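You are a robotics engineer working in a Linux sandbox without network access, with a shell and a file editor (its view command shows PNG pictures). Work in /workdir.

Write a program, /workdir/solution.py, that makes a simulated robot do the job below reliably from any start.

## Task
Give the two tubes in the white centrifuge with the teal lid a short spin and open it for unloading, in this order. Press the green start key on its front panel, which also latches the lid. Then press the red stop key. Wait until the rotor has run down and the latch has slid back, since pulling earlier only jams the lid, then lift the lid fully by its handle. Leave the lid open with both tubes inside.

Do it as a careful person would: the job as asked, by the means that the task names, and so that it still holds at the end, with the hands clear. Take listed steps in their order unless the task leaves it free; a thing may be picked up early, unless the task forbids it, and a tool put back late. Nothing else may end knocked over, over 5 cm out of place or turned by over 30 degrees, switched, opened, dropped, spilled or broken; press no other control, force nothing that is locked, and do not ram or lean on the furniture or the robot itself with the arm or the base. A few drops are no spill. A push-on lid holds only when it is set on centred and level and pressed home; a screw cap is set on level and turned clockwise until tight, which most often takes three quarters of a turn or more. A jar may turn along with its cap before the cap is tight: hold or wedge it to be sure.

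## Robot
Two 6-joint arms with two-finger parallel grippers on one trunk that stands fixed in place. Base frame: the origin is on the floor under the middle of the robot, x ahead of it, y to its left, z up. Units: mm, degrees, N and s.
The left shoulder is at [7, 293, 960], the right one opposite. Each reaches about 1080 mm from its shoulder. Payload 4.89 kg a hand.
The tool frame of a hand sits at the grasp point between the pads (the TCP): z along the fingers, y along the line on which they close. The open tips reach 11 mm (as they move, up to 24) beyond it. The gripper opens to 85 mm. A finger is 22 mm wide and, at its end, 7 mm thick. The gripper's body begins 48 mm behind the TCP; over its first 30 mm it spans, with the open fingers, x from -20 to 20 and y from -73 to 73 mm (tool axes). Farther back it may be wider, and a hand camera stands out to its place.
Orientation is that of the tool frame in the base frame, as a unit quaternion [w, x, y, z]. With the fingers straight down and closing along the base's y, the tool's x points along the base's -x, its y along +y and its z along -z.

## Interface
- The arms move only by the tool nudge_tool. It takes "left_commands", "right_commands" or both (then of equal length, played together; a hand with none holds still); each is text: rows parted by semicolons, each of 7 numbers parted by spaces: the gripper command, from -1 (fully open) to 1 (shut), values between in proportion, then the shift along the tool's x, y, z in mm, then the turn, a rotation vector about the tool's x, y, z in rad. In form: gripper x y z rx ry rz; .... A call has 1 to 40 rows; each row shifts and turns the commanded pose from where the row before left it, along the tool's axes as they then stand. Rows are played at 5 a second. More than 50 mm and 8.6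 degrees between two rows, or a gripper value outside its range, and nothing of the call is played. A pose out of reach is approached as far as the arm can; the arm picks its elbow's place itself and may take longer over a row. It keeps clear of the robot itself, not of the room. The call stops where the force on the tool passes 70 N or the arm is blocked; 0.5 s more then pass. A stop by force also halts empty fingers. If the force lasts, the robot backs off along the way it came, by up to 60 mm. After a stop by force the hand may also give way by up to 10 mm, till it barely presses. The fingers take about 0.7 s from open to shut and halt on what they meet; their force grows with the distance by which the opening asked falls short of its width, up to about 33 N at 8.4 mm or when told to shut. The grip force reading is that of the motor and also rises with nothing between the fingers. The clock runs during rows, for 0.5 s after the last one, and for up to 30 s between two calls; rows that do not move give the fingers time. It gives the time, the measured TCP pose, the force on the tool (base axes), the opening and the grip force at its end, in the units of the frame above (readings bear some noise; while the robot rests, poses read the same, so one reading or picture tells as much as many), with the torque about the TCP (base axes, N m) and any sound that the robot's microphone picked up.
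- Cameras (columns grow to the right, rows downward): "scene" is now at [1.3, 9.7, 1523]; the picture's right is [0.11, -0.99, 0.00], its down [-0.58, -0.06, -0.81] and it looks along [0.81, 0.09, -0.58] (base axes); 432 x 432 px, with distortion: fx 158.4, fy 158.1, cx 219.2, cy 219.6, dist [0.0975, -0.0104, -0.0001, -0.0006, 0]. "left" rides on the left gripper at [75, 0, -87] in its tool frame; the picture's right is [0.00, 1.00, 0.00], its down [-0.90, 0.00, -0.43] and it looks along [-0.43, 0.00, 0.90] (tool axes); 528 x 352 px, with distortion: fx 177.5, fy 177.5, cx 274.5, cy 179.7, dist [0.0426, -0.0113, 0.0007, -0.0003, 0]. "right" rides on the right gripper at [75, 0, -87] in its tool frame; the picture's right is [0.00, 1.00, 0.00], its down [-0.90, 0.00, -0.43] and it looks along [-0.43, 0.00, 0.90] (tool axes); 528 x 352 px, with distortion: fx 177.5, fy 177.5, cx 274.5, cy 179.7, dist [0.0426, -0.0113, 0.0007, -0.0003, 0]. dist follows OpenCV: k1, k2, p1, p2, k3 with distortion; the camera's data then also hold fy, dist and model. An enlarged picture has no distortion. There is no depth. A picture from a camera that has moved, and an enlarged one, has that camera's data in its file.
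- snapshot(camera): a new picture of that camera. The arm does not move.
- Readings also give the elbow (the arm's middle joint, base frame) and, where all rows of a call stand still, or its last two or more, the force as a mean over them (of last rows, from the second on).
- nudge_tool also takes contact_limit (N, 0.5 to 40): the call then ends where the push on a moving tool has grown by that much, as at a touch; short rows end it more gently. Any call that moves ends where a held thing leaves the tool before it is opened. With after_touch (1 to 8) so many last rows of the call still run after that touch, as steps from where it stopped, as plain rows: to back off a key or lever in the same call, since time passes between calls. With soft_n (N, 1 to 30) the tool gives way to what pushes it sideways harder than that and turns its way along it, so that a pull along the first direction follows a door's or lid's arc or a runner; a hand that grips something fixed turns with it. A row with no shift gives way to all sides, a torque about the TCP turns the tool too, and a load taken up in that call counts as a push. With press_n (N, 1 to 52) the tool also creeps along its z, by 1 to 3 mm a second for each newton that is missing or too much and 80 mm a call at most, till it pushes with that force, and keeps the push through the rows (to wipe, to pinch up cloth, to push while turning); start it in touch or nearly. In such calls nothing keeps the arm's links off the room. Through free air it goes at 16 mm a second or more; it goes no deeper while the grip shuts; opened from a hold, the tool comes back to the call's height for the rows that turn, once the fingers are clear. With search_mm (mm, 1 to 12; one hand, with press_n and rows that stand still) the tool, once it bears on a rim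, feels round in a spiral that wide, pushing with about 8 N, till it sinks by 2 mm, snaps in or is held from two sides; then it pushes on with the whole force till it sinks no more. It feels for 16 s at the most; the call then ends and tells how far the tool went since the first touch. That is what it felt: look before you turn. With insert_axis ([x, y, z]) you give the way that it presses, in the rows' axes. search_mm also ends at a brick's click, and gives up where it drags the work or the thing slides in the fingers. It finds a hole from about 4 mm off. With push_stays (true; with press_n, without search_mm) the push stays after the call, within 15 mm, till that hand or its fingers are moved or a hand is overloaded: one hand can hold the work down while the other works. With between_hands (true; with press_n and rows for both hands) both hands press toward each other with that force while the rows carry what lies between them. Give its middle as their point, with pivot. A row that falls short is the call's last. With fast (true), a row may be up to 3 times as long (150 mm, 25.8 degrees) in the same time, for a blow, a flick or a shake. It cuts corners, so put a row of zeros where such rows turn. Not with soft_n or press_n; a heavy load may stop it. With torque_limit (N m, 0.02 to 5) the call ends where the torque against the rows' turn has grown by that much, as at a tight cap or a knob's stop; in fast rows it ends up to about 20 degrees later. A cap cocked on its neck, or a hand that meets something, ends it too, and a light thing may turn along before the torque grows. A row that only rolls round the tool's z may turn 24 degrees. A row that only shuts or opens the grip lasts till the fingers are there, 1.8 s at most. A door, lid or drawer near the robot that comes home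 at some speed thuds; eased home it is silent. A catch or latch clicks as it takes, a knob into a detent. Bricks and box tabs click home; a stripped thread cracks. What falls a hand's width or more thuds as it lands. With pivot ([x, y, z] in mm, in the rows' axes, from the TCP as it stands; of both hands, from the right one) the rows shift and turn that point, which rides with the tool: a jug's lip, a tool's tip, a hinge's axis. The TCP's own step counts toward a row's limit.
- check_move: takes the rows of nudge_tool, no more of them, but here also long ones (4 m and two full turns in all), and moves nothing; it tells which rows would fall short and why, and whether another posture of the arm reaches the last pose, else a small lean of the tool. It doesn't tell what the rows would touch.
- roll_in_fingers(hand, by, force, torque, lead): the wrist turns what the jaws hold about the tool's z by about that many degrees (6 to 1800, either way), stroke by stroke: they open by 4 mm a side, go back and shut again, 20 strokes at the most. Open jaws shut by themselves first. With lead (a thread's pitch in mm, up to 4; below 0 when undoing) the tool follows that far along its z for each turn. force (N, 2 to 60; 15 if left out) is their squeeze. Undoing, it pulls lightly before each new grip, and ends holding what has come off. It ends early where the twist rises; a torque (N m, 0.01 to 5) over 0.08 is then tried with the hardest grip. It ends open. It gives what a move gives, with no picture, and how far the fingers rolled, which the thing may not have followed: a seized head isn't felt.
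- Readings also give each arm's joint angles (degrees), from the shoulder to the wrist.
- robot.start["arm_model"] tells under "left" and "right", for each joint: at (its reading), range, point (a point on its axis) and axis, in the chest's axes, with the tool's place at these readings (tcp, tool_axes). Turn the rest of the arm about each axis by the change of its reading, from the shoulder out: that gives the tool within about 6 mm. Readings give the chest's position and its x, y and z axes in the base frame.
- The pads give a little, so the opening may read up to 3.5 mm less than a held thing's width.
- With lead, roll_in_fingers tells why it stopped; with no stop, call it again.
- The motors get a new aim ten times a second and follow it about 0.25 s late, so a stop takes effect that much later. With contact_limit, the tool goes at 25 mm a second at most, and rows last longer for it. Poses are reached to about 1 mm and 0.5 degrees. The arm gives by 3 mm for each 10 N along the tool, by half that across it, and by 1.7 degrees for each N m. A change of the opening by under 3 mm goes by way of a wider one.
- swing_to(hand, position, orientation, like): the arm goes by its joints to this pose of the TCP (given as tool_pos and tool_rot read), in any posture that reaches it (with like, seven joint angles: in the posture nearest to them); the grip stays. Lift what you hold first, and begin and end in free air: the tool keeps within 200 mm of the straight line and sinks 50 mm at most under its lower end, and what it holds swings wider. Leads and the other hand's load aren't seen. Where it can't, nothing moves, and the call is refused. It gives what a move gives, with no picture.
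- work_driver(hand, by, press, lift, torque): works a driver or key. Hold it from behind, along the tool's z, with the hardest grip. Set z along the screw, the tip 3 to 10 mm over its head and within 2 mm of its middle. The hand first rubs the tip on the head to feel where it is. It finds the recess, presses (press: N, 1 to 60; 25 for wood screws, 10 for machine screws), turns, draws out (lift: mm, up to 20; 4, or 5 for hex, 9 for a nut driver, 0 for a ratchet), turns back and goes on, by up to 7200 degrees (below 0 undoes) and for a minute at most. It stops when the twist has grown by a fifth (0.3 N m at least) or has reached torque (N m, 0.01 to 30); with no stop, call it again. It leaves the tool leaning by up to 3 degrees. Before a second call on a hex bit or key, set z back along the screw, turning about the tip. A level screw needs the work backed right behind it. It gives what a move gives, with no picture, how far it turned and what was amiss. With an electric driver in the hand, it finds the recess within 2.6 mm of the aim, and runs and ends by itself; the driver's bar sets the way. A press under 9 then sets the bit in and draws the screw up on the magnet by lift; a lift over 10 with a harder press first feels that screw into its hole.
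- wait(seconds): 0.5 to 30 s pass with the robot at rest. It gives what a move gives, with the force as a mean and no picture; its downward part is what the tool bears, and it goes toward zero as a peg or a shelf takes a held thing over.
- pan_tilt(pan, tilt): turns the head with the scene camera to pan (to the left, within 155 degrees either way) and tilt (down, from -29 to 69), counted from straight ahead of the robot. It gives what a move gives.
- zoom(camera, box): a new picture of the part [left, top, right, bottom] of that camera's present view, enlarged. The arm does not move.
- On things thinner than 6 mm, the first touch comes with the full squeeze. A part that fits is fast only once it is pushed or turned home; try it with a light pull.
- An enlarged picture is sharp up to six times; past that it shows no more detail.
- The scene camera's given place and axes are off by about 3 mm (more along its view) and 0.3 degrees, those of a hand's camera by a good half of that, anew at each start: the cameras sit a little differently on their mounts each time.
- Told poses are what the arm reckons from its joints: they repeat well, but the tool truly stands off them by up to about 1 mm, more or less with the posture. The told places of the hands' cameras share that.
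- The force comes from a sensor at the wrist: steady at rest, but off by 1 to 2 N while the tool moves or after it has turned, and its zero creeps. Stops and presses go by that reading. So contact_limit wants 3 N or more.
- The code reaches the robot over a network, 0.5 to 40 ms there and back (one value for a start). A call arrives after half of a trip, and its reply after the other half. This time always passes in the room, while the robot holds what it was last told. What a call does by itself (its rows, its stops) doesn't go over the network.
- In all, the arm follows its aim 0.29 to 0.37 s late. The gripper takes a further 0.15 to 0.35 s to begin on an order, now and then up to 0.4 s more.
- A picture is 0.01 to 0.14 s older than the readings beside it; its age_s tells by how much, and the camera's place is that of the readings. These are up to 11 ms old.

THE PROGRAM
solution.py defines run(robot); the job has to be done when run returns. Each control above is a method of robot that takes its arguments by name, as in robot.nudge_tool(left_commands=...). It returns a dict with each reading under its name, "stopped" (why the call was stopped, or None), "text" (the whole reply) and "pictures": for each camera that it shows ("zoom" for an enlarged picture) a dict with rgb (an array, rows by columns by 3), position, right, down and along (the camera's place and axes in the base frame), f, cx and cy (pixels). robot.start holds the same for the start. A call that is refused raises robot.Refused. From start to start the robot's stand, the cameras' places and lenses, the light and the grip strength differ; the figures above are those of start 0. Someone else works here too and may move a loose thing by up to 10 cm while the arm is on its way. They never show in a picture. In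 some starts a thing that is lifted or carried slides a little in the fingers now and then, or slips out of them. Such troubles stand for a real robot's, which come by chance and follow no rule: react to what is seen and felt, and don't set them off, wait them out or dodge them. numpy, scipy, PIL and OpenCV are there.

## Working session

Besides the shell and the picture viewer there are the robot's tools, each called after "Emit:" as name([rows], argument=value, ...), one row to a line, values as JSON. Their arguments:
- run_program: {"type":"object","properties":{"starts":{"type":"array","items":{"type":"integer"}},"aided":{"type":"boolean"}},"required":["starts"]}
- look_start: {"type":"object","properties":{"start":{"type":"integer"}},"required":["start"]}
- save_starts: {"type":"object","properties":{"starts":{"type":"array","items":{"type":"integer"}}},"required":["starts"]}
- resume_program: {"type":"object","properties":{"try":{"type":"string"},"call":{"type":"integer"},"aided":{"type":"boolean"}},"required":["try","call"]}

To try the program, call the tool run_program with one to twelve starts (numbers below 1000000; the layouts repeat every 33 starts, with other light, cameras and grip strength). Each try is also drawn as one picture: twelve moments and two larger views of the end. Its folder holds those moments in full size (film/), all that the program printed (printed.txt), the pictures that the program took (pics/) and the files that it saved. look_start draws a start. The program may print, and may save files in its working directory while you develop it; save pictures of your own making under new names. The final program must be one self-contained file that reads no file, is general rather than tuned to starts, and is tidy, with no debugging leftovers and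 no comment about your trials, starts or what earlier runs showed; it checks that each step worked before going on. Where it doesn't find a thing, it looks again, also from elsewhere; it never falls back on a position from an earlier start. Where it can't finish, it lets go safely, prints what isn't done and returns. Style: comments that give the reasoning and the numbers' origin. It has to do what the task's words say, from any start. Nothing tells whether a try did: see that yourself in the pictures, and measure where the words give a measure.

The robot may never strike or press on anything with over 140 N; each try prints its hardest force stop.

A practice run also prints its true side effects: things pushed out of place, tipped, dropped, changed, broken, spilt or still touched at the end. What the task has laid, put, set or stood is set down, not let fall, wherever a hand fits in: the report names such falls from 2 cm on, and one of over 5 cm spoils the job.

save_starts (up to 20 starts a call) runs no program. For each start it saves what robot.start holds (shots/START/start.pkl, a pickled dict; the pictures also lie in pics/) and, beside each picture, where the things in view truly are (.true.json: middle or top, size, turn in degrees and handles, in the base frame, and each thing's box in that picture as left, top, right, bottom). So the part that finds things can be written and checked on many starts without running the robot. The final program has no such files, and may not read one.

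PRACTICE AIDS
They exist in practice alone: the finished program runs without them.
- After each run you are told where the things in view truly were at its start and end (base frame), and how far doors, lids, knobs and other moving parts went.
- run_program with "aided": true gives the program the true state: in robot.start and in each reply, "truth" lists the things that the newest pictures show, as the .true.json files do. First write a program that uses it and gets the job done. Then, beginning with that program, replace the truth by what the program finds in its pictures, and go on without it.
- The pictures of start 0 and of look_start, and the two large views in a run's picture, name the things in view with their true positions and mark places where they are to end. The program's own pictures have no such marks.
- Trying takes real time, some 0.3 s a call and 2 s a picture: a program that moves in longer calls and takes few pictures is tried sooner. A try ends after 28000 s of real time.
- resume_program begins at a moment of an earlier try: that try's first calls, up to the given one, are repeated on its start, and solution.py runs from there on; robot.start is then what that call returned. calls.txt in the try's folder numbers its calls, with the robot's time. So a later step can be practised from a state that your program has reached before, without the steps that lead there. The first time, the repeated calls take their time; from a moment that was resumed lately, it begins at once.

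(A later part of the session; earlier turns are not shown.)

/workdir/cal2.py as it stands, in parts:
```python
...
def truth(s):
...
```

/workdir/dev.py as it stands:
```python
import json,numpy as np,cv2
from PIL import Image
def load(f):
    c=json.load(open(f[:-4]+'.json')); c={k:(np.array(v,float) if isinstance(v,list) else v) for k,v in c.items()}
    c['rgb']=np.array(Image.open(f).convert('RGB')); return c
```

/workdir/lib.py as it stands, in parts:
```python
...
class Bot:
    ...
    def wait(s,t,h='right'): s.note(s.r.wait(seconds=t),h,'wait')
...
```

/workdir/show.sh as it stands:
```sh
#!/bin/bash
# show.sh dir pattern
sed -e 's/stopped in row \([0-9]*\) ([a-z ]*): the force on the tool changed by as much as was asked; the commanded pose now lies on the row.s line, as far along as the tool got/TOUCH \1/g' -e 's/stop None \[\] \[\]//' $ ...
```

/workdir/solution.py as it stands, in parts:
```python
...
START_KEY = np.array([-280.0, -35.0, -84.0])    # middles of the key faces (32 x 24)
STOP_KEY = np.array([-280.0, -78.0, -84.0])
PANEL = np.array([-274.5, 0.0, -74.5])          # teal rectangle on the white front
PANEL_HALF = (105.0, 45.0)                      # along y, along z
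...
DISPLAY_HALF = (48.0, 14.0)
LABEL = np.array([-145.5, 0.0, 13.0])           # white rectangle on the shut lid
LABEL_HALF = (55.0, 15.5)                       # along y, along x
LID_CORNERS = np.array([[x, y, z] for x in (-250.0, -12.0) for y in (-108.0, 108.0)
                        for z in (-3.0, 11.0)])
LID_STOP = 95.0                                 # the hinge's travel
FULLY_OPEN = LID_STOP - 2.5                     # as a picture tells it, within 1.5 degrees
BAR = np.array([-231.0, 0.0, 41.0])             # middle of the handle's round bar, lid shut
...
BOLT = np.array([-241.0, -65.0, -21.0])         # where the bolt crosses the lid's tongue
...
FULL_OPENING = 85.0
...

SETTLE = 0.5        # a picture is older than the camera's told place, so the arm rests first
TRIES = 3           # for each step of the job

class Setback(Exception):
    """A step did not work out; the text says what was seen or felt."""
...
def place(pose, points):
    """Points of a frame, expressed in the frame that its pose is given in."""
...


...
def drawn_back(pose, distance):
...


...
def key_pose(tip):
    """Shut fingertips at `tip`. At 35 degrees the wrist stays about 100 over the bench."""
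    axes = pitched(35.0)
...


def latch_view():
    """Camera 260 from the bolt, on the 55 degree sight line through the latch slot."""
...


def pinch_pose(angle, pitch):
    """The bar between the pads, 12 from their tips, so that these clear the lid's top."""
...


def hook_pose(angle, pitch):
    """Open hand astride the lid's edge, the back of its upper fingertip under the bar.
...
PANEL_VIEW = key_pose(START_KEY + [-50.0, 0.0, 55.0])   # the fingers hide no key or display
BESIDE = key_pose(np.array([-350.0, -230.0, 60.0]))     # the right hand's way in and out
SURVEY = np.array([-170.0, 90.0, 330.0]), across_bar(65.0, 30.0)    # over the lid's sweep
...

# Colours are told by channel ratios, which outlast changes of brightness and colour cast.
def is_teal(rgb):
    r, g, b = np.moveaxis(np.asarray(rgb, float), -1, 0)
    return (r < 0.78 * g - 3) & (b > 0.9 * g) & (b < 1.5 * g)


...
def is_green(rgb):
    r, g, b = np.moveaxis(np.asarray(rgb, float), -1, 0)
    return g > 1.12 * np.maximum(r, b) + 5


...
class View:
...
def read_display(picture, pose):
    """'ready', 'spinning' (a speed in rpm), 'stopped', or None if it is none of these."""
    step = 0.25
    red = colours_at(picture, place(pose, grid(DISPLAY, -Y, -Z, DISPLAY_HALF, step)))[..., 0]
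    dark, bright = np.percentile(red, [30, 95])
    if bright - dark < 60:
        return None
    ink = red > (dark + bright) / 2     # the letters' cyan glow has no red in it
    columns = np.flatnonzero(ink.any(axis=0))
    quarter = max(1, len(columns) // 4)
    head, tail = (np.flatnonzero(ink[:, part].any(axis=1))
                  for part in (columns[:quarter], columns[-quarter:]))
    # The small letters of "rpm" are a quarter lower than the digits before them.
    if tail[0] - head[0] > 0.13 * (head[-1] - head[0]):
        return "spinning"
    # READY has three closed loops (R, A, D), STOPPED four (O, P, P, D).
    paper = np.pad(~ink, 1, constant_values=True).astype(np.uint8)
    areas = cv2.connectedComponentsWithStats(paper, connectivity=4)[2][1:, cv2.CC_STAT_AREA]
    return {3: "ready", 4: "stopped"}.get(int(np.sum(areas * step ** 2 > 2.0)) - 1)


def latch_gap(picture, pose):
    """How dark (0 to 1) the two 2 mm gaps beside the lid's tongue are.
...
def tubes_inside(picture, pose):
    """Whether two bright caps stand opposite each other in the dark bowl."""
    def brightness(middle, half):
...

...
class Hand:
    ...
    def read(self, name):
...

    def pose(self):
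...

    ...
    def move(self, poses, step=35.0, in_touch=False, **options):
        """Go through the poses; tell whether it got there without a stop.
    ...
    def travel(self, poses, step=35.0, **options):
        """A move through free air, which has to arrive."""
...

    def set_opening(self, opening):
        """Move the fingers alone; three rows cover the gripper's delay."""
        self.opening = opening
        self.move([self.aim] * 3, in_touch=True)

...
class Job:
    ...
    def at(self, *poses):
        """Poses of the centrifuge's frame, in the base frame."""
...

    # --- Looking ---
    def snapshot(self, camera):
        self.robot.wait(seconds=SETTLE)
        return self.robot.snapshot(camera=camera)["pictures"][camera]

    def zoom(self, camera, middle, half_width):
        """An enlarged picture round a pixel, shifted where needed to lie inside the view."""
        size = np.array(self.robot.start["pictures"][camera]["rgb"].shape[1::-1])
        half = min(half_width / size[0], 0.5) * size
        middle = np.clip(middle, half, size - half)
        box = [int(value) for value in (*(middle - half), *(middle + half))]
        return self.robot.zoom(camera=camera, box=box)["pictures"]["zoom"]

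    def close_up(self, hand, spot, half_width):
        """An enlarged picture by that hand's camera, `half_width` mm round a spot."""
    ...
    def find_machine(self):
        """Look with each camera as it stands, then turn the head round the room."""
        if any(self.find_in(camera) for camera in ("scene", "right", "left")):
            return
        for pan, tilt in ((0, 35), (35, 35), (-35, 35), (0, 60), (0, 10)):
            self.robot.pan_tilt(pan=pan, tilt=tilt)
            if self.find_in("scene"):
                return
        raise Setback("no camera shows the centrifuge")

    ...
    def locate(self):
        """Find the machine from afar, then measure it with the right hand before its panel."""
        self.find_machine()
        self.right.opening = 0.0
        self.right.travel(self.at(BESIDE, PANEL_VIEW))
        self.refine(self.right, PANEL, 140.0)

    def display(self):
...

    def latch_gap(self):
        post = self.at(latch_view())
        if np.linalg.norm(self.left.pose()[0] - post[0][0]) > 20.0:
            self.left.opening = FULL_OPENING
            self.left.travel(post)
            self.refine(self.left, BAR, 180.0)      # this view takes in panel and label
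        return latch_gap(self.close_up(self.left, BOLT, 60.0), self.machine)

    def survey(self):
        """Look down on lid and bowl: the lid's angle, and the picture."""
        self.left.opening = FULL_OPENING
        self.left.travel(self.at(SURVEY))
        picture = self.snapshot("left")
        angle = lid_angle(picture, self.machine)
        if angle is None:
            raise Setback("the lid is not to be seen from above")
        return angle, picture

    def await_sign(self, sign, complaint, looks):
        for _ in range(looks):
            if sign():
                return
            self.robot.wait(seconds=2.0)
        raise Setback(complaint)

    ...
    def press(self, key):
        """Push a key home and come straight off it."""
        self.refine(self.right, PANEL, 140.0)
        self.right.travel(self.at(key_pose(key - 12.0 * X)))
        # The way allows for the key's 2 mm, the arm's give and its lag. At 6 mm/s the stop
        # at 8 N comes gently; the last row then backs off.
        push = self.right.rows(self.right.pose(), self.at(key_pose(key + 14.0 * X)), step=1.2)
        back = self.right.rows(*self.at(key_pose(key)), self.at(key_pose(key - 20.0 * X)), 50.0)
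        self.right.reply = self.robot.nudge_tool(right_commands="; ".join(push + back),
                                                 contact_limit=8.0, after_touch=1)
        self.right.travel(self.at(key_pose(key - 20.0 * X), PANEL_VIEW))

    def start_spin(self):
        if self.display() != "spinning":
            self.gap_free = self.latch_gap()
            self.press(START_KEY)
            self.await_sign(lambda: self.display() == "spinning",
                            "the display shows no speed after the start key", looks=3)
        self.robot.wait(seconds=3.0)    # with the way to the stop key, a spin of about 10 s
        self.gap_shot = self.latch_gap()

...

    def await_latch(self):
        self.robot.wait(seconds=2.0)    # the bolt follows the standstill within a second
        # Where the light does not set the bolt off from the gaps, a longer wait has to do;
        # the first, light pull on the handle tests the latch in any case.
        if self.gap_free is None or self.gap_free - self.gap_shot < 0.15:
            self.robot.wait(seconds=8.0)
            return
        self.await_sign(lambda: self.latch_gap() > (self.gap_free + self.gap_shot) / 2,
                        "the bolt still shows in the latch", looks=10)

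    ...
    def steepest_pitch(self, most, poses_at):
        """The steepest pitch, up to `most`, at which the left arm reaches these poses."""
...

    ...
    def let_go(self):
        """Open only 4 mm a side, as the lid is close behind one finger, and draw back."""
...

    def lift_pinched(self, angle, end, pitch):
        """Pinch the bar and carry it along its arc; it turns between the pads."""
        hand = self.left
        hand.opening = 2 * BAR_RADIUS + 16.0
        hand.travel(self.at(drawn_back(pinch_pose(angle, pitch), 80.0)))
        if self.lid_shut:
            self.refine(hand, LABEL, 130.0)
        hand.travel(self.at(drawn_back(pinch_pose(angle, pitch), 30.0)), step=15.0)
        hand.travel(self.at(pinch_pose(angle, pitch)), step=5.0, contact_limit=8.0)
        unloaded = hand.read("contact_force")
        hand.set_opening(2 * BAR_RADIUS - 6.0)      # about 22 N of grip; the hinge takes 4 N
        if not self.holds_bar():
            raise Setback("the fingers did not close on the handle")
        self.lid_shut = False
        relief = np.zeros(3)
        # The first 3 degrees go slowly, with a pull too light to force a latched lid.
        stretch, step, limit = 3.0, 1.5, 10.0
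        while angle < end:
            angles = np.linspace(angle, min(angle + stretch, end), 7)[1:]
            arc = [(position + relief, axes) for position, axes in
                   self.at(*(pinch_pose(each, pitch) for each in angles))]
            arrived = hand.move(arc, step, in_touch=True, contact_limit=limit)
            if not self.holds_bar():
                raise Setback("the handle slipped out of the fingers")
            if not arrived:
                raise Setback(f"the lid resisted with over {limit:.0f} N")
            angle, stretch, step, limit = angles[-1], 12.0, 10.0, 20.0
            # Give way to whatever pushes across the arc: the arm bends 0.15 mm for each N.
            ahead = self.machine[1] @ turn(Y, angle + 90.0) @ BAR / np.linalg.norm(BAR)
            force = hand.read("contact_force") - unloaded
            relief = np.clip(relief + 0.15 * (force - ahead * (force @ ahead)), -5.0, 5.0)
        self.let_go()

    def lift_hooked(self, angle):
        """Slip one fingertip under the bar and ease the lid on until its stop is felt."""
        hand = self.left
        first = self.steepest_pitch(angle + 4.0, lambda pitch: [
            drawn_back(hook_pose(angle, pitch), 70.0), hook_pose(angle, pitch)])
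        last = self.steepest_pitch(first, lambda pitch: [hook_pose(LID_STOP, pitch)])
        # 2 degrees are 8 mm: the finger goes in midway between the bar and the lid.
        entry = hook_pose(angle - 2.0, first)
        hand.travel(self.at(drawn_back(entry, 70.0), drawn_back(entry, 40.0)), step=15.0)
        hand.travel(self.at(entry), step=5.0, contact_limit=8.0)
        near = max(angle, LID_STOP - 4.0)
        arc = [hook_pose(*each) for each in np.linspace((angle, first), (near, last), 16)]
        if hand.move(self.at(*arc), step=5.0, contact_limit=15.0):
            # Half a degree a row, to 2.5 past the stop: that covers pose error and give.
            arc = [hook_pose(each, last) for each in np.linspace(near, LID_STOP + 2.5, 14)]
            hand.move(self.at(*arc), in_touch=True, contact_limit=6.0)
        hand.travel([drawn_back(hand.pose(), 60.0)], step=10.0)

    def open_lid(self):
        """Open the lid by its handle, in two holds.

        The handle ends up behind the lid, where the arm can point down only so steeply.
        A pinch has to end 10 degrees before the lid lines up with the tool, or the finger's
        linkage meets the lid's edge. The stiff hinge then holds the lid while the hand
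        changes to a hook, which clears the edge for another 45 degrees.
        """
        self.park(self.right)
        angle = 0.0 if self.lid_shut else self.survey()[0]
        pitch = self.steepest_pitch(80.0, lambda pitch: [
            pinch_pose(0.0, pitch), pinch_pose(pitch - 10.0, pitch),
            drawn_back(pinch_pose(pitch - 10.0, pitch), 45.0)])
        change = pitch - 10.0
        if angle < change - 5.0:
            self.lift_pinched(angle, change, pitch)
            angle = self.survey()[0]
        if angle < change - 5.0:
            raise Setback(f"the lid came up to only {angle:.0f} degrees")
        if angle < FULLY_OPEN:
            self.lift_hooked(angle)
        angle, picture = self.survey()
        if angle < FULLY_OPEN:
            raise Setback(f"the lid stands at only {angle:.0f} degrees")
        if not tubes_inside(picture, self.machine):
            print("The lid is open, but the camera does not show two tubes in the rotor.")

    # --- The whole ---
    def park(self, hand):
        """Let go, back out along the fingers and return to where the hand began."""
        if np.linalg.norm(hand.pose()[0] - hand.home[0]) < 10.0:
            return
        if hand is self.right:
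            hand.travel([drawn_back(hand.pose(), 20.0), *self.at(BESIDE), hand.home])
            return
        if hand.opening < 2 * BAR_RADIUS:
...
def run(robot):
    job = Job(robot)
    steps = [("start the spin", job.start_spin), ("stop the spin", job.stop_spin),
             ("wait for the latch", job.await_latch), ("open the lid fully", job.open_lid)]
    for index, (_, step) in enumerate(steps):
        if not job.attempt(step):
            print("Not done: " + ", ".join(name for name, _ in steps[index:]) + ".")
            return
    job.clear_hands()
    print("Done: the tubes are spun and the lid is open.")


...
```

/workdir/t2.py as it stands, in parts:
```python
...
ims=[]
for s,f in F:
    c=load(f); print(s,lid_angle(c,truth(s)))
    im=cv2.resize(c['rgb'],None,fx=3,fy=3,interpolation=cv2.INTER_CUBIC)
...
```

```bash
cd /workdir && cp main.py main_v2.py && cat > ed.py <<'EOF'
s=open('/workdir/main.py').read()
def rep(a,b):
    global s
    assert s.count(a)==1,(s.count(a),a)
    s=s.replace(a,b)
def between(a,b,new):
    global s
    i=s.index(a); j=s.index(b,i); s=s[:i]+new+s[j:]
def save(): open('/workdir/main.py','w').write(s)
EOF
python3 - <<'EOF'
from ed import *
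rep("[-274.5, 0.0, -74.5]","[-275.5, 0.0, -74.5]")
rep("[-145.5, 0.0, 13.0]","[-144.7, 0.0, 12.0]")
rep("LABEL_HALF = (55.0, 15.5)","LABEL_HALF = (55.2, 15.3)")
rep('''for x in (-250.0, -12.0) for y in (-108.0, 108.0)
                        for z in (-3.0, 11.0)])''','''for x in (-249.0, -12.0) for y in (-107.0, 107.0)
                        for z in (-2.0, 10.0)])     # 2 inside, since the edges are rounded''')
rep('''    """'ready', 'spinning' (a speed in rpm), 'stopped', or None if it is none of these."""''',
    '''    """'ready', 'spinning' (a speed in rpm), 'stopped', 'done', or None if none of these."""''')
rep("    # READY has three closed loops (R, A, D), STOPPED four (O, P, P, D).",
    "    # DONE has two closed loops (D, O), READY three (R, A, D), STOPPED four (O, P, P, D).")
rep('''    return {3: "ready", 4: "stopped"}.get(int(np.sum(areas * step ** 2 > 2.0)) - 1)''',
    '''    loops = int(np.sum(areas * step ** 2 > 2.0)) - 1
    return {2: "done", 3: "ready", 4: "stopped"}.get(loops)''')
rep('''# Colours are told by channel ratios, which outlast changes of brightness and colour cast.
''','''def without_cast(picture, overview):
    """Take out a camera's colour cast, as its overview of the mostly grey room shows it."""
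    room = overview["rgb"].reshape(-1, 3) + 1.0
    cast = np.median(room / room.mean(axis=1, keepdims=True), axis=0)
    return dict(picture, rgb=(picture["rgb"] / cast).astype(np.float32))


# Colours are told by channel ratios, which outlast changes of brightness. Red and blue are
# 0.55 and 1.1 times the green in the machine's teal, 0.55 and 0.6 times in the start key;
# the stop key has over twice as much red as green or blue. The limits lie about midway.
''')
rep("(b > 0.9 * g)","(b > 0.85 * g)")
rep("return g > 1.12 * np.maximum(r, b) + 5","return g > 1.15 * np.maximum(r, b) + 5")
rep('''        return self.robot.snapshot(camera=camera)["pictures"][camera]
''','''        picture = self.robot.snapshot(camera=camera)["pictures"][camera]
        return without_cast(picture, self.robot.start["pictures"][camera])
''')
rep('''        size = np.array(self.robot.start["pictures"][camera]["rgb"].shape[1::-1])
''','''        overview = self.robot.start["pictures"][camera]
        size = np.array(overview["rgb"].shape[1::-1])
''')
rep('''        return self.robot.zoom(camera=camera, box=box)["pictures"]["zoom"]
''','''        return without_cast(self.robot.zoom(camera=camera, box=box)["pictures"]["zoom"], overview)
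''')
rep('''            self.robot.wait(seconds=2.0)
        raise Setback(complaint)''','''            self.robot.wait(seconds=1.0)
        raise Setback(complaint)''')
rep("key_pose(key - 12.0 * X)","key_pose(key - 9.0 * X)")
between("    def start_spin(self):","    def await_latch(",'''    def spin(self):
        """Start the run and end it with the stop key.

        The looks and the way between the keys make a spin of about 9 s. Left to itself the
        machine would end the run after 15 s and show DONE, and the stop key would do nothing.
        """
        shown = self.display()
        if shown == "stopped" and self.gap_shot is not None:
            return
        if shown != "spinning":
            self.gap_free = self.latch_gap()
            self.press(START_KEY)
            self.await_sign(lambda: self.display() == "spinning",
                            "the display shows no speed after the start key", looks=3)
        self.gap_shot = self.latch_gap()
        self.press(STOP_KEY)
        self.await_sign(lambda: self.display() == "stopped",
                        "the display does not show STOPPED after the stop key", looks=12)

''')
rep('''    steps = [("start the spin", job.start_spin), ("stop the spin", job.stop_spin),
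             ("wait for the latch", job.await_latch), ("open the lid fully", job.open_lid)]''',
'''    steps = [("start and stop the spin", job.spin), ("wait for the latch", job.await_latch),
             ("open the lid fully", job.open_lid)]''')
between("        # 2 degrees are 8 mm","        hand.travel([drawn_back(hand.pose(), 60.0)], step=10.0)",'''        # The finger goes in midway between bar and lid: 2.8 degrees (11 mm) short of its seat
        # when it is parallel to the lid, less as the lid's edge narrows the way.
        entry = hook_pose(angle - 2.8 + 0.06 * (angle - first), first)
        hand.travel(self.at(drawn_back(entry, 70.0), drawn_back(entry, 40.0)), step=15.0)
        near = max(angle, LID_STOP - 4.0)
        arc = [hook_pose(*each) for each in np.linspace((angle, first), (near, last), 14)]
        if hand.move(self.at(entry, *arc), step=5.0, contact_limit=15.0):
            # Half a degree a row, to 4 past the stop: that covers pose error, lag and give.
            arc = [hook_pose(each, last) for each in np.linspace(near, LID_STOP + 4.0, 17)]
            hand.move(self.at(*arc), in_touch=True, contact_limit=6.0)
''')
rep("FULLY_OPEN = LID_STOP - 2.5 ","FULLY_OPEN = LID_STOP - 2.5 ")
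save()
EOF
cat > e7.py <<'EOF'

def _exp(robot):
    job = Job(robot)
    job.locate(); job.latch_gap()
    job.press(START_KEY); job.display(); robot.wait(seconds=20); job.display(); job.latch_gap()
    job.spin(); job.await_latch(); job.park(job.right)
    pitch = job.steepest_pitch(80.0, lambda pitch: [pinch_pose(0.0, pitch), pinch_pose(pitch - 10.0, pitch), drawn_back(pinch_pose(pitch - 10.0, pitch), 45.0)])
    job.survey(); a = 0.0
    for end in (3, 8, 16, 28, 40, 52, pitch - 10):
        try: job.lift_pinched(a, end, pitch)
        except Setback as e: print('Setback', e); job.let_go()
        a = job.survey()[0]
        robot.snapshot(camera='scene')
        job.left.move([job.left.aim])
_run = _exp
EOF
cat main.py dbg.py e7.py > solution.py; python3 -c "import solution"; sed -i 's/c=load(f); print/c=load(f); c["rgb"]=without_cast(c,load(f[:f.rindex("\/")]+"\/000_left.png"))["rgb"].clip(0,255).astype(np.uint8); print/' t2.py; python3 t2.py
```

```text
3 95.0
4 95.0
5 94.5
6 94.5
9 94.0
10 95.0
0 95.5
1 95.0
2 96.0
```

Emit:
run_program(starts=[6,7], aided=true)

```text
start 6: the program ran to its end; ended at 234 s after 158 calls; force stops 0; side effects: none; picture: runs/016_start6/film.png
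truly, at the start (base frame, mm): centrifuge start key middle [628.0, -13.0, 940.0], slid to -0.0 (shut 0.0, open 2.0); centrifuge stop key middle [628.0, -56.0, 940.0], slid to -0.0 (shut 0.0, open 2.0); centrifuge lid middle [779.0, 22.0, 1028.0], turned to -0.0 degrees (shut 0.0, open 95.0)
truly, at the end (base frame, mm): centrifuge start key middle [628.0, -13.0, 940.0], slid to -0.0 (shut 0.0, open 2.0); centrifuge stop key middle [628.0, -56.0, 940.0], slid to -0.0 (shut 0.0, open 2.0); centrifuge lid middle [846.0, 22.0, 1137.0], turned to 60.1 degrees (shut 0.0, open 95.0); tube cap middle [731.0, 58.0, 1004.0], turned 54.0 degrees; stem thermometer middle [879.0, 255.0, 1014.0], turned -90.0 degrees; tube cap middle [829.0, -13.0, 1004.0], turned 54.0 degrees; dummy tube middle [876.0, 255.0, 985.0], turned -90.0 degrees; centrifuge middle [771.0, 22.0, 940.0], turned -90.0 degrees; centrifuge rotor middle [780.0, 22.0, 933.0], turned to 9144.0 degrees (shut 0.0, open 360.0)
truly, parts that move: centrifuge start key slides from 0 (shut) to 2 (open) mm: -0 at the start, -0 to -0 on the way, -0 at the end; centrifuge stop key slides from 0 (shut) to 2 (open) mm: -0 at the start, -0 to -0 on the way, -0 at the end; centrifuge lid turns from 0 (shut) to 95 (open) degrees: -0 at the start, -0 to 60.1 on the way, 60.1 at the end; heater key slides from 0 (shut) to 2 (open) mm: -0 at the start, -0 to -0 on the way, -0 at the end; centrifuge lock bolt slides from 0 (shut) to 18 (open) mm: 18 at the start, 18 to 18 on the way, 18 at the end; centrifuge rotor turns from 0 (shut) to 360 (open) degrees: 9144 at the start, 9144 to 9144 on the way, 9144 at the end

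start 7: the program ran to its end; ended at 237 s after 152 calls; force stops 0; side effects: none; picture: runs/016_start7/film.png
truly, at the start (base frame, mm): centrifuge start key middle [578.0, 87.0, 940.0], slid to -0.0 (shut 0.0, open 2.0); centrifuge stop key middle [578.0, 44.0, 940.0], slid to -0.0 (shut 0.0, open 2.0); centrifuge lid middle [729.0, 122.0, 1028.0], turned to -0.0 degrees (shut 0.0, open 95.0)
truly, at the end (base frame, mm): centrifuge start key middle [578.0, 87.0, 940.0], slid to -0.0 (shut 0.0, open 2.0); centrifuge stop key middle [578.0, 44.0, 940.0], slid to -0.0 (shut 0.0, open 2.0); centrifuge lid middle [809.0, 122.0, 1143.0], turned to 66.6 degrees (shut 0.0, open 95.0); stem thermometer middle [829.0, 355.0, 1014.0], turned -90.0 degrees; tube cap middle [670.0, 122.0, 1004.0], turned 90.0 degrees; tube cap middle [790.0, 123.0, 1004.0], turned 90.0 degrees; dummy tube middle [826.0, 355.0, 985.0], turned -90.0 degrees; centrifuge middle [721.0, 122.0, 940.0], turned -90.0 degrees; centrifuge rotor middle [730.0, 122.0, 933.0], turned to 9180.0 degrees (shut 0.0, open 360.0)
truly, parts that move: centrifuge start key slides from 0 (shut) to 2 (open) mm: -0 at the start, -0 to -0 on the way, -0 at the end; centrifuge stop key slides from 0 (shut) to 2 (open) mm: -0 at the start, -0 to -0 on the way, -0 at the end; centrifuge lid turns from 0 (shut) to 95 (open) degrees: -0 at the start, -0 to 66.6 on the way, 66.6 at the end; heater key slides from 0 (shut) to 2 (open) mm: -0 at the start, -0 to -0 on the way, -0 at the end; centrifuge lock bolt slides from 0 (shut) to 18 (open) mm: 18 at the start, 18 to 18 on the way, 18 at the end; centrifuge rotor turns from 0 (shut) to 360 (open) degrees: 9180 at the start, 9180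 to 9180 on the way, 9180 at the end
```

```bash
cd /workdir && for s in 6 7; do ./show.sh runs/016_start$s | grep "click\|read_disp\|latch_gap\|lid_angle\|left 1 None\|left 3 None\|TOUCH\|fused" | sed 's/q \[[^]]*\]//; s/stop None//' | cut -c1-150; done
```

```text
   fused [ 907.5   23.1 1023.1] bar- [ 907.5   23.5 1023.1] -0.11
   fused [ 906.8   22.9 1023.5] bar- [ 906.8   23.3 1023.5] -0.12
   latch_gap 0.6781099438667297
   fused [ 906.8   22.9 1023.5] bar- [ 906.8   23.4 1023.5] -0.1
15 t 18.3 right 20 8.0 [582.3, -12.0, 944.7] F [0.8, 0.4, -0.6] w 0.0 27.8   ['a touch in row 12; it went on from row 20', 'heard: click'] [-0.0, -0.0
   read_display spinning
   read_display done
   latch_gap 0.689644992351532
   read_display done
   latch_gap 0.6961953639984131
   fused [ 906.8   22.9 1023.5] bar- [ 906.8   23.3 1023.5] -0.08
31 t 51.7 right 20 8.0 [582.2, -11.7, 944.6] F [1.0, -0.7, 0.2] w 0.0 28.2   ['a touch in row 13; it went on from row 20', 'heard: click'] [-0.0, -0.0
   read_display spinning
   latch_gap 0.3499281704425812
   fused [ 906.9   22.9 1023.5] bar- [ 906.9   23.2 1023.5] -0.07
40 t 61.6 right 21 8.0 [581.9, -54.4, 944.4] F [0.4, -0.5, -0.4] w 0.0 28.1   ['a touch in row 12; it went on from row 21', 'heard: click'] [-0.0, -0.
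   read_display stopped
   latch_gap 0.7017403244972229
   lid_angle 0.5
   fused [ 905.8   22.  1023.6] bar- [ 905.8   22.5 1023.6] -0.1
67 t 85.1 left 3 None [671.4, 26.7, 1075.0] F [0.7, -0.4, 0.4] w 9.6 21.7   [] [-0.0, -0.0, -0.0, -0.0]
69 t 89.8 left 3 None [673.5, 26.6, 1086.3] F [-0.6, -0.4, -0.7] w 18.2 0.8   [] [-0.0, -0.0, 0.6, -0.0]
   lid_angle 0.0
75 t 95.9 left 1 None [735.8, 112.0, 1353.1] F [0.1, -0.2, -0.9] w 85.1 0.1   [] [-0.0, -0.0, -0.0]
79 t 103.9 left 3 None [671.4, 26.5, 1075.3] F [-0.1, -0.2, -0.5] w 9.9 22.1   [] [-0.0, -0.0, -0.0, -0.0]
82 t 111.0 left 3 None [678.7, 26.5, 1106.1] F [-0.5, -0.7, -1.2] w 18.2 0.4   [] [-0.0, -0.0, 5.8, -0.0]
   lid_angle 2.0
88 t 117.0 left 1 None [735.7, 112.0, 1353.2] F [-0.1, -1.0, -0.1] w 85.1 0.1   [] [-0.0, -0.0, -0.0]
92 t 125.1 left 3 None [669.3, 26.6, 1083.1] F [-8.3, 0.8, -0.4] w 9.9 21.4   [] [-0.0, -0.0, 0.3, -0.0]
95 t 132.8 left 3 None [685.6, 26.6, 1138.4] F [-0.7, -0.1, -1.4] w 17.9 1.0   [] [-0.0, -0.0, 12.8, -0.0]
   lid_angle 0.0
101 t 138.4 left 1 None [736.2, 112.0, 1353.5] F [-0.6, 0.3, -0.5] w 85.1 0.0   [] [-0.0, -0.0, -0.0]
105 t 146.4 left 3 None [671.7, 27.1, 1074.8] F [3.2, -0.4, 0.3] w 9.6 22.3   [] [-0.0, -0.0, -0.0, -0.0]
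110 t 158.5 left 3 None [716.2, 27.0, 1179.4] F [-0.8, 0.0, 0.7] w 18.9 0.4   [] [-0.0, -0.0, 26.4, -0.0]
   lid_angle 0.0
116 t 163.9 left 1 None [736.3, 112.1, 1353.0] F [0.7, 0.2, 0.4] w 85.1 0.0   [] [-0.0, -0.0, -0.0]
120 t 171.7 left 3 None [671.6, 26.5, 1074.9] F [3.5, 0.1, 0.3] w 9.6 22.5   [] [-0.0, -0.0, -0.0, -0.0]
126 t 186.7 left 3 None [750.3, 26.7, 1216.2] F [0.1, -0.4, 0.1] w 18.2 0.2   [] [-0.0, -0.0, 39.9, -0.0]
   lid_angle 40.0
132 t 191.8 left 1 None [736.1, 112.1, 1353.6] F [0.3, 0.1, 0.0] w 84.8 0.0   [] [-0.0, -0.0, 39.9, 9144.0]
133 t 193.8 left 3 None [725.5, 54.3, 1284.5] F [0.2, 0.7, 0.5] w 25.9 0.1   [] [-0.0, -0.0, 39.9, 9144.0, -0.0]
136 t 199.9 left 3 None [751.1, 26.7, 1213.4] F [-0.3, -0.1, 0.8] w 9.9 22.2   [] [-0.0, -0.0, 39.9, 9144.0, -0.0]
139 t 206.8 left 3 None [792.1, 26.8, 1241.0] F [0.6, -0.4, -0.1] w 18.2 0.0   [] [-0.0, -0.0, 51.8, 9144.0, -0.0]
   lid_angle 51.5
145 t 212.6 left 1 None [736.3, 112.5, 1353.3] F [0.8, 0.5, 0.1] w 85.1 0.0   [] [-0.0, -0.0, 51.8, 9144.0]
146 t 214.5 left 3 None [763.7, 53.6, 1311.0] F [0.1, 0.4, 0.4] w 25.9 0.1   [] [-0.0, -0.0, 51.8, 9144.0]
149 t 220.9 left 3 None [790.5, 26.5, 1240.4] F [0.0, 1.2, -0.5] w 9.9 21.7   [] [-0.0, -0.0, 51.6, 9144.0, -0.0]
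152 t 228.4 left 3 None [822.4, 26.9, 1254.3] F [0.4, 0.2, 0.0] w 18.2 0.0   [] [-0.0, -0.0, 60.1, 9144.0, -0.0]
   lid_angle 60.0
158 t 234.3 left 1 None [736.1, 111.9, 1353.4] F [0.6, -0.3, -0.3] w 85.1 0.1   [] [-0.0, -0.0, 60.1, 9144.0]
   fused [ 857.   121.2 1026.4] bar- [ 857.   120.1 1026.4] 0.26
   fused [ 855.7  120.4 1025.9] bar- [ 855.7  120.1 1025.9] 0.06
   latch_gap 0.7380926609039307
   fused [ 855.7  120.4 1025.9] bar- [ 855.7  120.1 1025.9] 0.06
15 t 17.8 right 20 8.0 [531.6, 85.4, 946.3] F [0.6, -0.5, -0.7] w 0.0 19.2   ['a touch in row 12; it went on from row 20', 'heard: click'] [-0.0, -0.0
   read_display spinning
   read_display done
   latch_gap 0.7317987680435181
   read_display done
   latch_gap 0.7250404953956604
   fused [ 855.7  120.4 1025.9] bar- [ 855.7  120.1 1025.9] 0.08
31 t 51.4 right 20 8.0 [531.9, 85.0, 946.7] F [0.3, 0.1, -0.6] w 0.0 19.8   ['a touch in row 13; it went on from row 20', 'heard: click'] [-0.0, -0.0,
   read_display spinning
   latch_gap 0.38216590881347656
   fused [ 855.7  120.4 1025.8] bar- [ 855.7  120.1 1025.8] 0.08
40 t 61.5 right 21 8.0 [531.4, 42.3, 946.5] F [0.6, -0.2, -0.6] w 0.0 19.0   ['a touch in row 13; it went on from row 21', 'heard: click'] [-0.0, -0.0
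   read_display stopped
   latch_gap 0.7308257222175598
   lid_angle 0.0
   fused [ 854.   122.  1025.4] bar- [ 854.   121.5 1025.4] 0.14
60 t 85.5 left 3 None [621.9, 125.9, 1077.8] F [5.9, 0.4, 2.1] w 9.9 14.9   [] [-0.0, -0.0, -0.0, -0.0]
62 t 90.8 left 3 None [623.7, 126.0, 1087.2] F [0.3, -0.4, -0.7] w 17.7 0.1   [] [-0.0, -0.0, -0.0, -0.0]
   lid_angle 0.5
68 t 96.9 left 1 None [684.0, 211.6, 1355.4] F [-0.3, -0.3, -0.4] w 85.3 0.1   [] [-0.0, -0.0, -0.0]
72 t 104.5 left 3 None [621.1, 125.7, 1079.5] F [3.9, 0.9, -0.1] w 9.9 14.5   [] [-0.0, -0.0, -0.0, -0.0]
75 t 112.3 left 3 None [627.9, 125.7, 1108.9] F [-1.3, 0.3, -1.6] w 17.9 0.9   [] [-0.0, -0.0, 4.9, -0.0]
   lid_angle 0.0
81 t 118.2 left 1 None [684.2, 210.9, 1355.9] F [-0.4, 0.0, 0.2] w 85.3 0.0   [] [-0.0, -0.0, -0.0]
85 t 126.4 left 3 None [621.9, 125.4, 1077.4] F [3.5, -0.2, 1.6] w 9.9 14.5   [] [-0.0, -0.0, -0.0, -0.0]
89 t 135.8 left 3 None [639.7, 125.5, 1139.2] F [-7.3, 1.7, 1.9] w 19.2 3.5   [] [-0.0, -0.0, 13.1, -0.0]
   lid_angle 0.5
95 t 141.5 left 1 None [684.0, 211.3, 1355.6] F [-0.4, -0.1, 0.4] w 85.3 0.0   [] [-0.0, -0.0, -0.0]
99 t 149.2 left 3 None [621.1, 125.2, 1079.6] F [3.9, -0.1, 0.4] w 9.9 14.2   [] [-0.0, -0.0, -0.0, -0.0]
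104 t 162.4 left 3 None [665.0, 125.1, 1183.1] F [-1.2, -0.1, -0.6] w 17.9 0.6   [] [-0.0, -0.0, 25.9, -0.0]
   lid_angle 0.5
110 t 167.9 left 1 None [684.1, 211.4, 1355.3] F [0.0, 0.0, -0.2] w 85.3 0.0   [] [-0.0, -0.0, -0.0]
114 t 175.5 left 3 None [621.4, 125.5, 1078.9] F [3.8, 0.3, 0.0] w 9.9 14.8   [] [-0.0, -0.0, -0.0, -0.0]
120 t 191.0 left 3 None [699.0, 125.6, 1219.3] F [0.2, -0.2, 0.1] w 17.7 0.1   [] [-0.0, -0.0, 39.4, -0.0]
   lid_angle 40.0
126 t 196.9 left 1 None [684.5, 212.1, 1355.0] F [0.1, -0.1, -0.3] w 85.3 0.1   [] [-0.0, -0.0, 39.4, 9180.0]
127 t 198.3 left 3 None [683.5, 153.2, 1289.5] F [0.2, -0.4, 0.3] w 25.5 0.0   [] [-0.0, -0.0, 39.4, 9180.0, -0.0]
130 t 204.5 left 3 None [700.8, 125.7, 1216.2] F [-0.3, -0.8, -0.1] w 9.9 14.8   [] [-0.0, -0.0, 39.7, 9180.0, -0.0]
133 t 211.5 left 3 None [741.4, 126.5, 1243.8] F [0.1, 0.1, 0.0] w 17.7 0.0   [] [-0.0, -0.0, 51.6, 9180.0, -0.0]
   lid_angle 52.0
139 t 216.8 left 1 None [684.3, 211.4, 1355.8] F [0.1, 0.2, 0.1] w 85.3 0.1   [] [-0.0, -0.0, 51.6, 9180.0]
140 t 218.9 left 3 None [724.0, 153.4, 1316.9] F [0.2, 0.1, 0.1] w 25.5 0.2   [] [-0.0, -0.0, 51.6, 9180.0]
143 t 224.2 left 3 None [741.7, 125.4, 1243.3] F [-0.8, 0.0, 0.1] w 9.9 15.1   [] [-0.0, -0.0, 51.8, 9180.0, -0.0]
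146 t 231.7 left 3 None [799.3, 125.7, 1264.0] F [0.3, 0.5, -0.4] w 17.7 0.0   [] [-0.0, -0.0, 66.6, 9180.0]
   lid_angle 67.0
152 t 237.0 left 1 None [683.8, 212.3, 1356.4] F [0.2, 0.1, -0.2] w 85.3 0.0   [] [-0.0, -0.0, 66.6, 9180.0]
```

```bash
cd /workdir && cp main.py main_v3.py && python3 - <<'EOF'
from ed import *
rep('''SETTLE = 0.5        # a picture is older than the camera's told place, so the arm rests first
TRIES = 3           # for each step of the job''','''TRIES = 3                                       # for each step of the job''')
s_=None
rep('''    def snapshot(self, camera):
        self.robot.wait(seconds=SETTLE)
''','''    def snapshot(self, camera):
''')
rep('''        self.robot.wait(seconds=SETTLE)
''','')
rep('''    def set_opening(self, opening):''','''    def take_post(self, poses):
        """Travel and come to rest, since a picture is older than the camera's told place."""
        self.travel(poses)
        self.reply = self.robot.wait(seconds=0.5)

    def set_opening(self, opening):''')
rep('''            self.robot.pan_tilt(pan=pan, tilt=tilt)
''','''            self.robot.pan_tilt(pan=pan, tilt=tilt)
            self.robot.wait(seconds=0.5)
''')
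rep("self.right.travel(self.at(BESIDE, PANEL_VIEW))","self.right.take_post(self.at(BESIDE, PANEL_VIEW))")
rep("self.right.travel(self.at(key_pose(key - 20.0 * X), PANEL_VIEW))","self.right.take_post(self.at(key_pose(key - 20.0 * X), PANEL_VIEW))")
between("    def latch_gap(self):","    def await_sign(",'''    def latch_gap(self):
        post = self.at(latch_view())
        if np.linalg.norm(self.left.pose()[0] - post[0][0]) > 10.0:
            self.left.take_post(post)
        return latch_gap(self.close_up(self.left, BOLT, 60.0), self.machine)

    def survey(self):
        """A picture of lid and bowl from above."""
        self.left.opening = FULL_OPENING
        self.left.take_post(self.at(SURVEY))
        return self.snapshot("left")

    def lid_angle(self):
        angle = lid_angle(self.survey(), self.machine)
        if angle is None:
            raise Setback("the lid is not to be seen from above")
        # Small angles are hard to tell from above, but at those the lid falls shut anyway.
        return angle if angle > LID_RESTS / 4 else 0.0

''')
rep('''LID_STOP = 95.0  ''','''LID_RESTS = 40.0                                # from here up, the stiff hinge bears the lid
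LID_STOP = 95.0  ''')
rep("hand.travel(self.at(drawn_back(pinch_pose(angle, pitch), 80.0)))","hand.take_post(self.at(drawn_back(pinch_pose(angle, pitch), 80.0)))")
rep('''            if not arrived:
                raise''','''            if not arrived:
                if angle < LID_RESTS:       # set it down, so that it does not slam when let go
                    way_down = [pinch_pose(each, pitch) for each in np.linspace(angle, 0.0, 12)]
                    hand.move(self.at(*way_down), step=10.0, contact_limit=30.0)
                raise''')
rep("# about 22 N of grip; the hinge takes 4 N","# about 20 N of grip; the lid takes 4 N")
between("        self.park(self.right)\n        angle = 0.0","    # --- The whole",'''        self.park(self.right)
        pitch = self.steepest_pitch(80.0, lambda each: [
            pinch_pose(0.0, each), pinch_pose(each - 10.0, each),
            drawn_back(pinch_pose(each - 10.0, each), 45.0)])
        change = pitch - 10.0
        angle = 0.0 if self.lid_shut else self.lid_angle()
        if angle < change - 5.0:
            self.lift_pinched(angle, change, pitch)
            angle = self.lid_angle()
        if change - 5.0 <= angle < FULLY_OPEN:
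            self.lift_hooked(angle)
            angle = self.lid_angle()
        if angle < FULLY_OPEN:
            raise Setback(f"the lid stands at only {angle:.0f} degrees")

    def check_tubes(self):
        if not tubes_inside(self.survey(), self.machine):
            raise Setback("the rotor does not show two tubes")

''')
rep('''             ("open the lid fully", job.open_lid)]''','''             ("open the lid fully", job.open_lid), ("see both tubes inside", job.check_tubes)]''')
save()
EOF
cat main.py dbg.py > solution.py; python3 -c "import solution"
cat > summ.py <<'EOF'
import sys,re,glob,numpy as np
from cal2 import truth
for d in sorted(sum((glob.glob(f'runs/{a}_start*') for a in sys.argv[1:]),[]),key=lambda d:(d[:8],int(d.split('start')[1]))):
    s=int(d.split('start')[1]); L=open(d+'/log.txt').read()
    sp=re.findall(r'match (\w)\w+ (?:\((\d+)|None)',L)
    f=re.findall(r'bar- \[([^\]]*)\] (\S+)',L)
    e=np.array(f[-1][0].split(),float)-truth(s)[0] if f else None
    ck=[float(x) for x in re.findall(r't (\S+) right.*click',L)]
    rows=re.findall(r'touch in row (\d+); it went on from row (\d+)',L)
    Fm=max([np.linalg.norm(eval(x)) for x in re.findall(r'left .* F (\[[^\]]*\])',L)] or [0])
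    stops=re.findall(r'(\w+) (\d+) (\S+) \[.*stop stopped in row (\d+)',L)
    print(s,' '.join(a+b for a,b in sp),'err',e.round(1),'spin',np.diff(ck).round(1),[a+'/'+b for a,b in rows],'gap',[round(float(x),2) for x in re.findall(r'latch_gap (\S+)',L)],''.join(x[:2] for x in re.findall(r'read_display (\S+)',L)),'pitch',' '.join(re.findall(r'pitch (\S+)',L)),'ang',' '.join(re.findall(r'lid_angle (\S+)',L)),'F',round(Fm),[f'{c}:{d_}/{b}' for a,b,c,d_ in stops],'reach!'*('out of reach' in L),set(re.findall(r"heard: ([^']*)",L))-{'click'} or '',L.count('Setback') or '')
EOF
```

```text
(no output)
```

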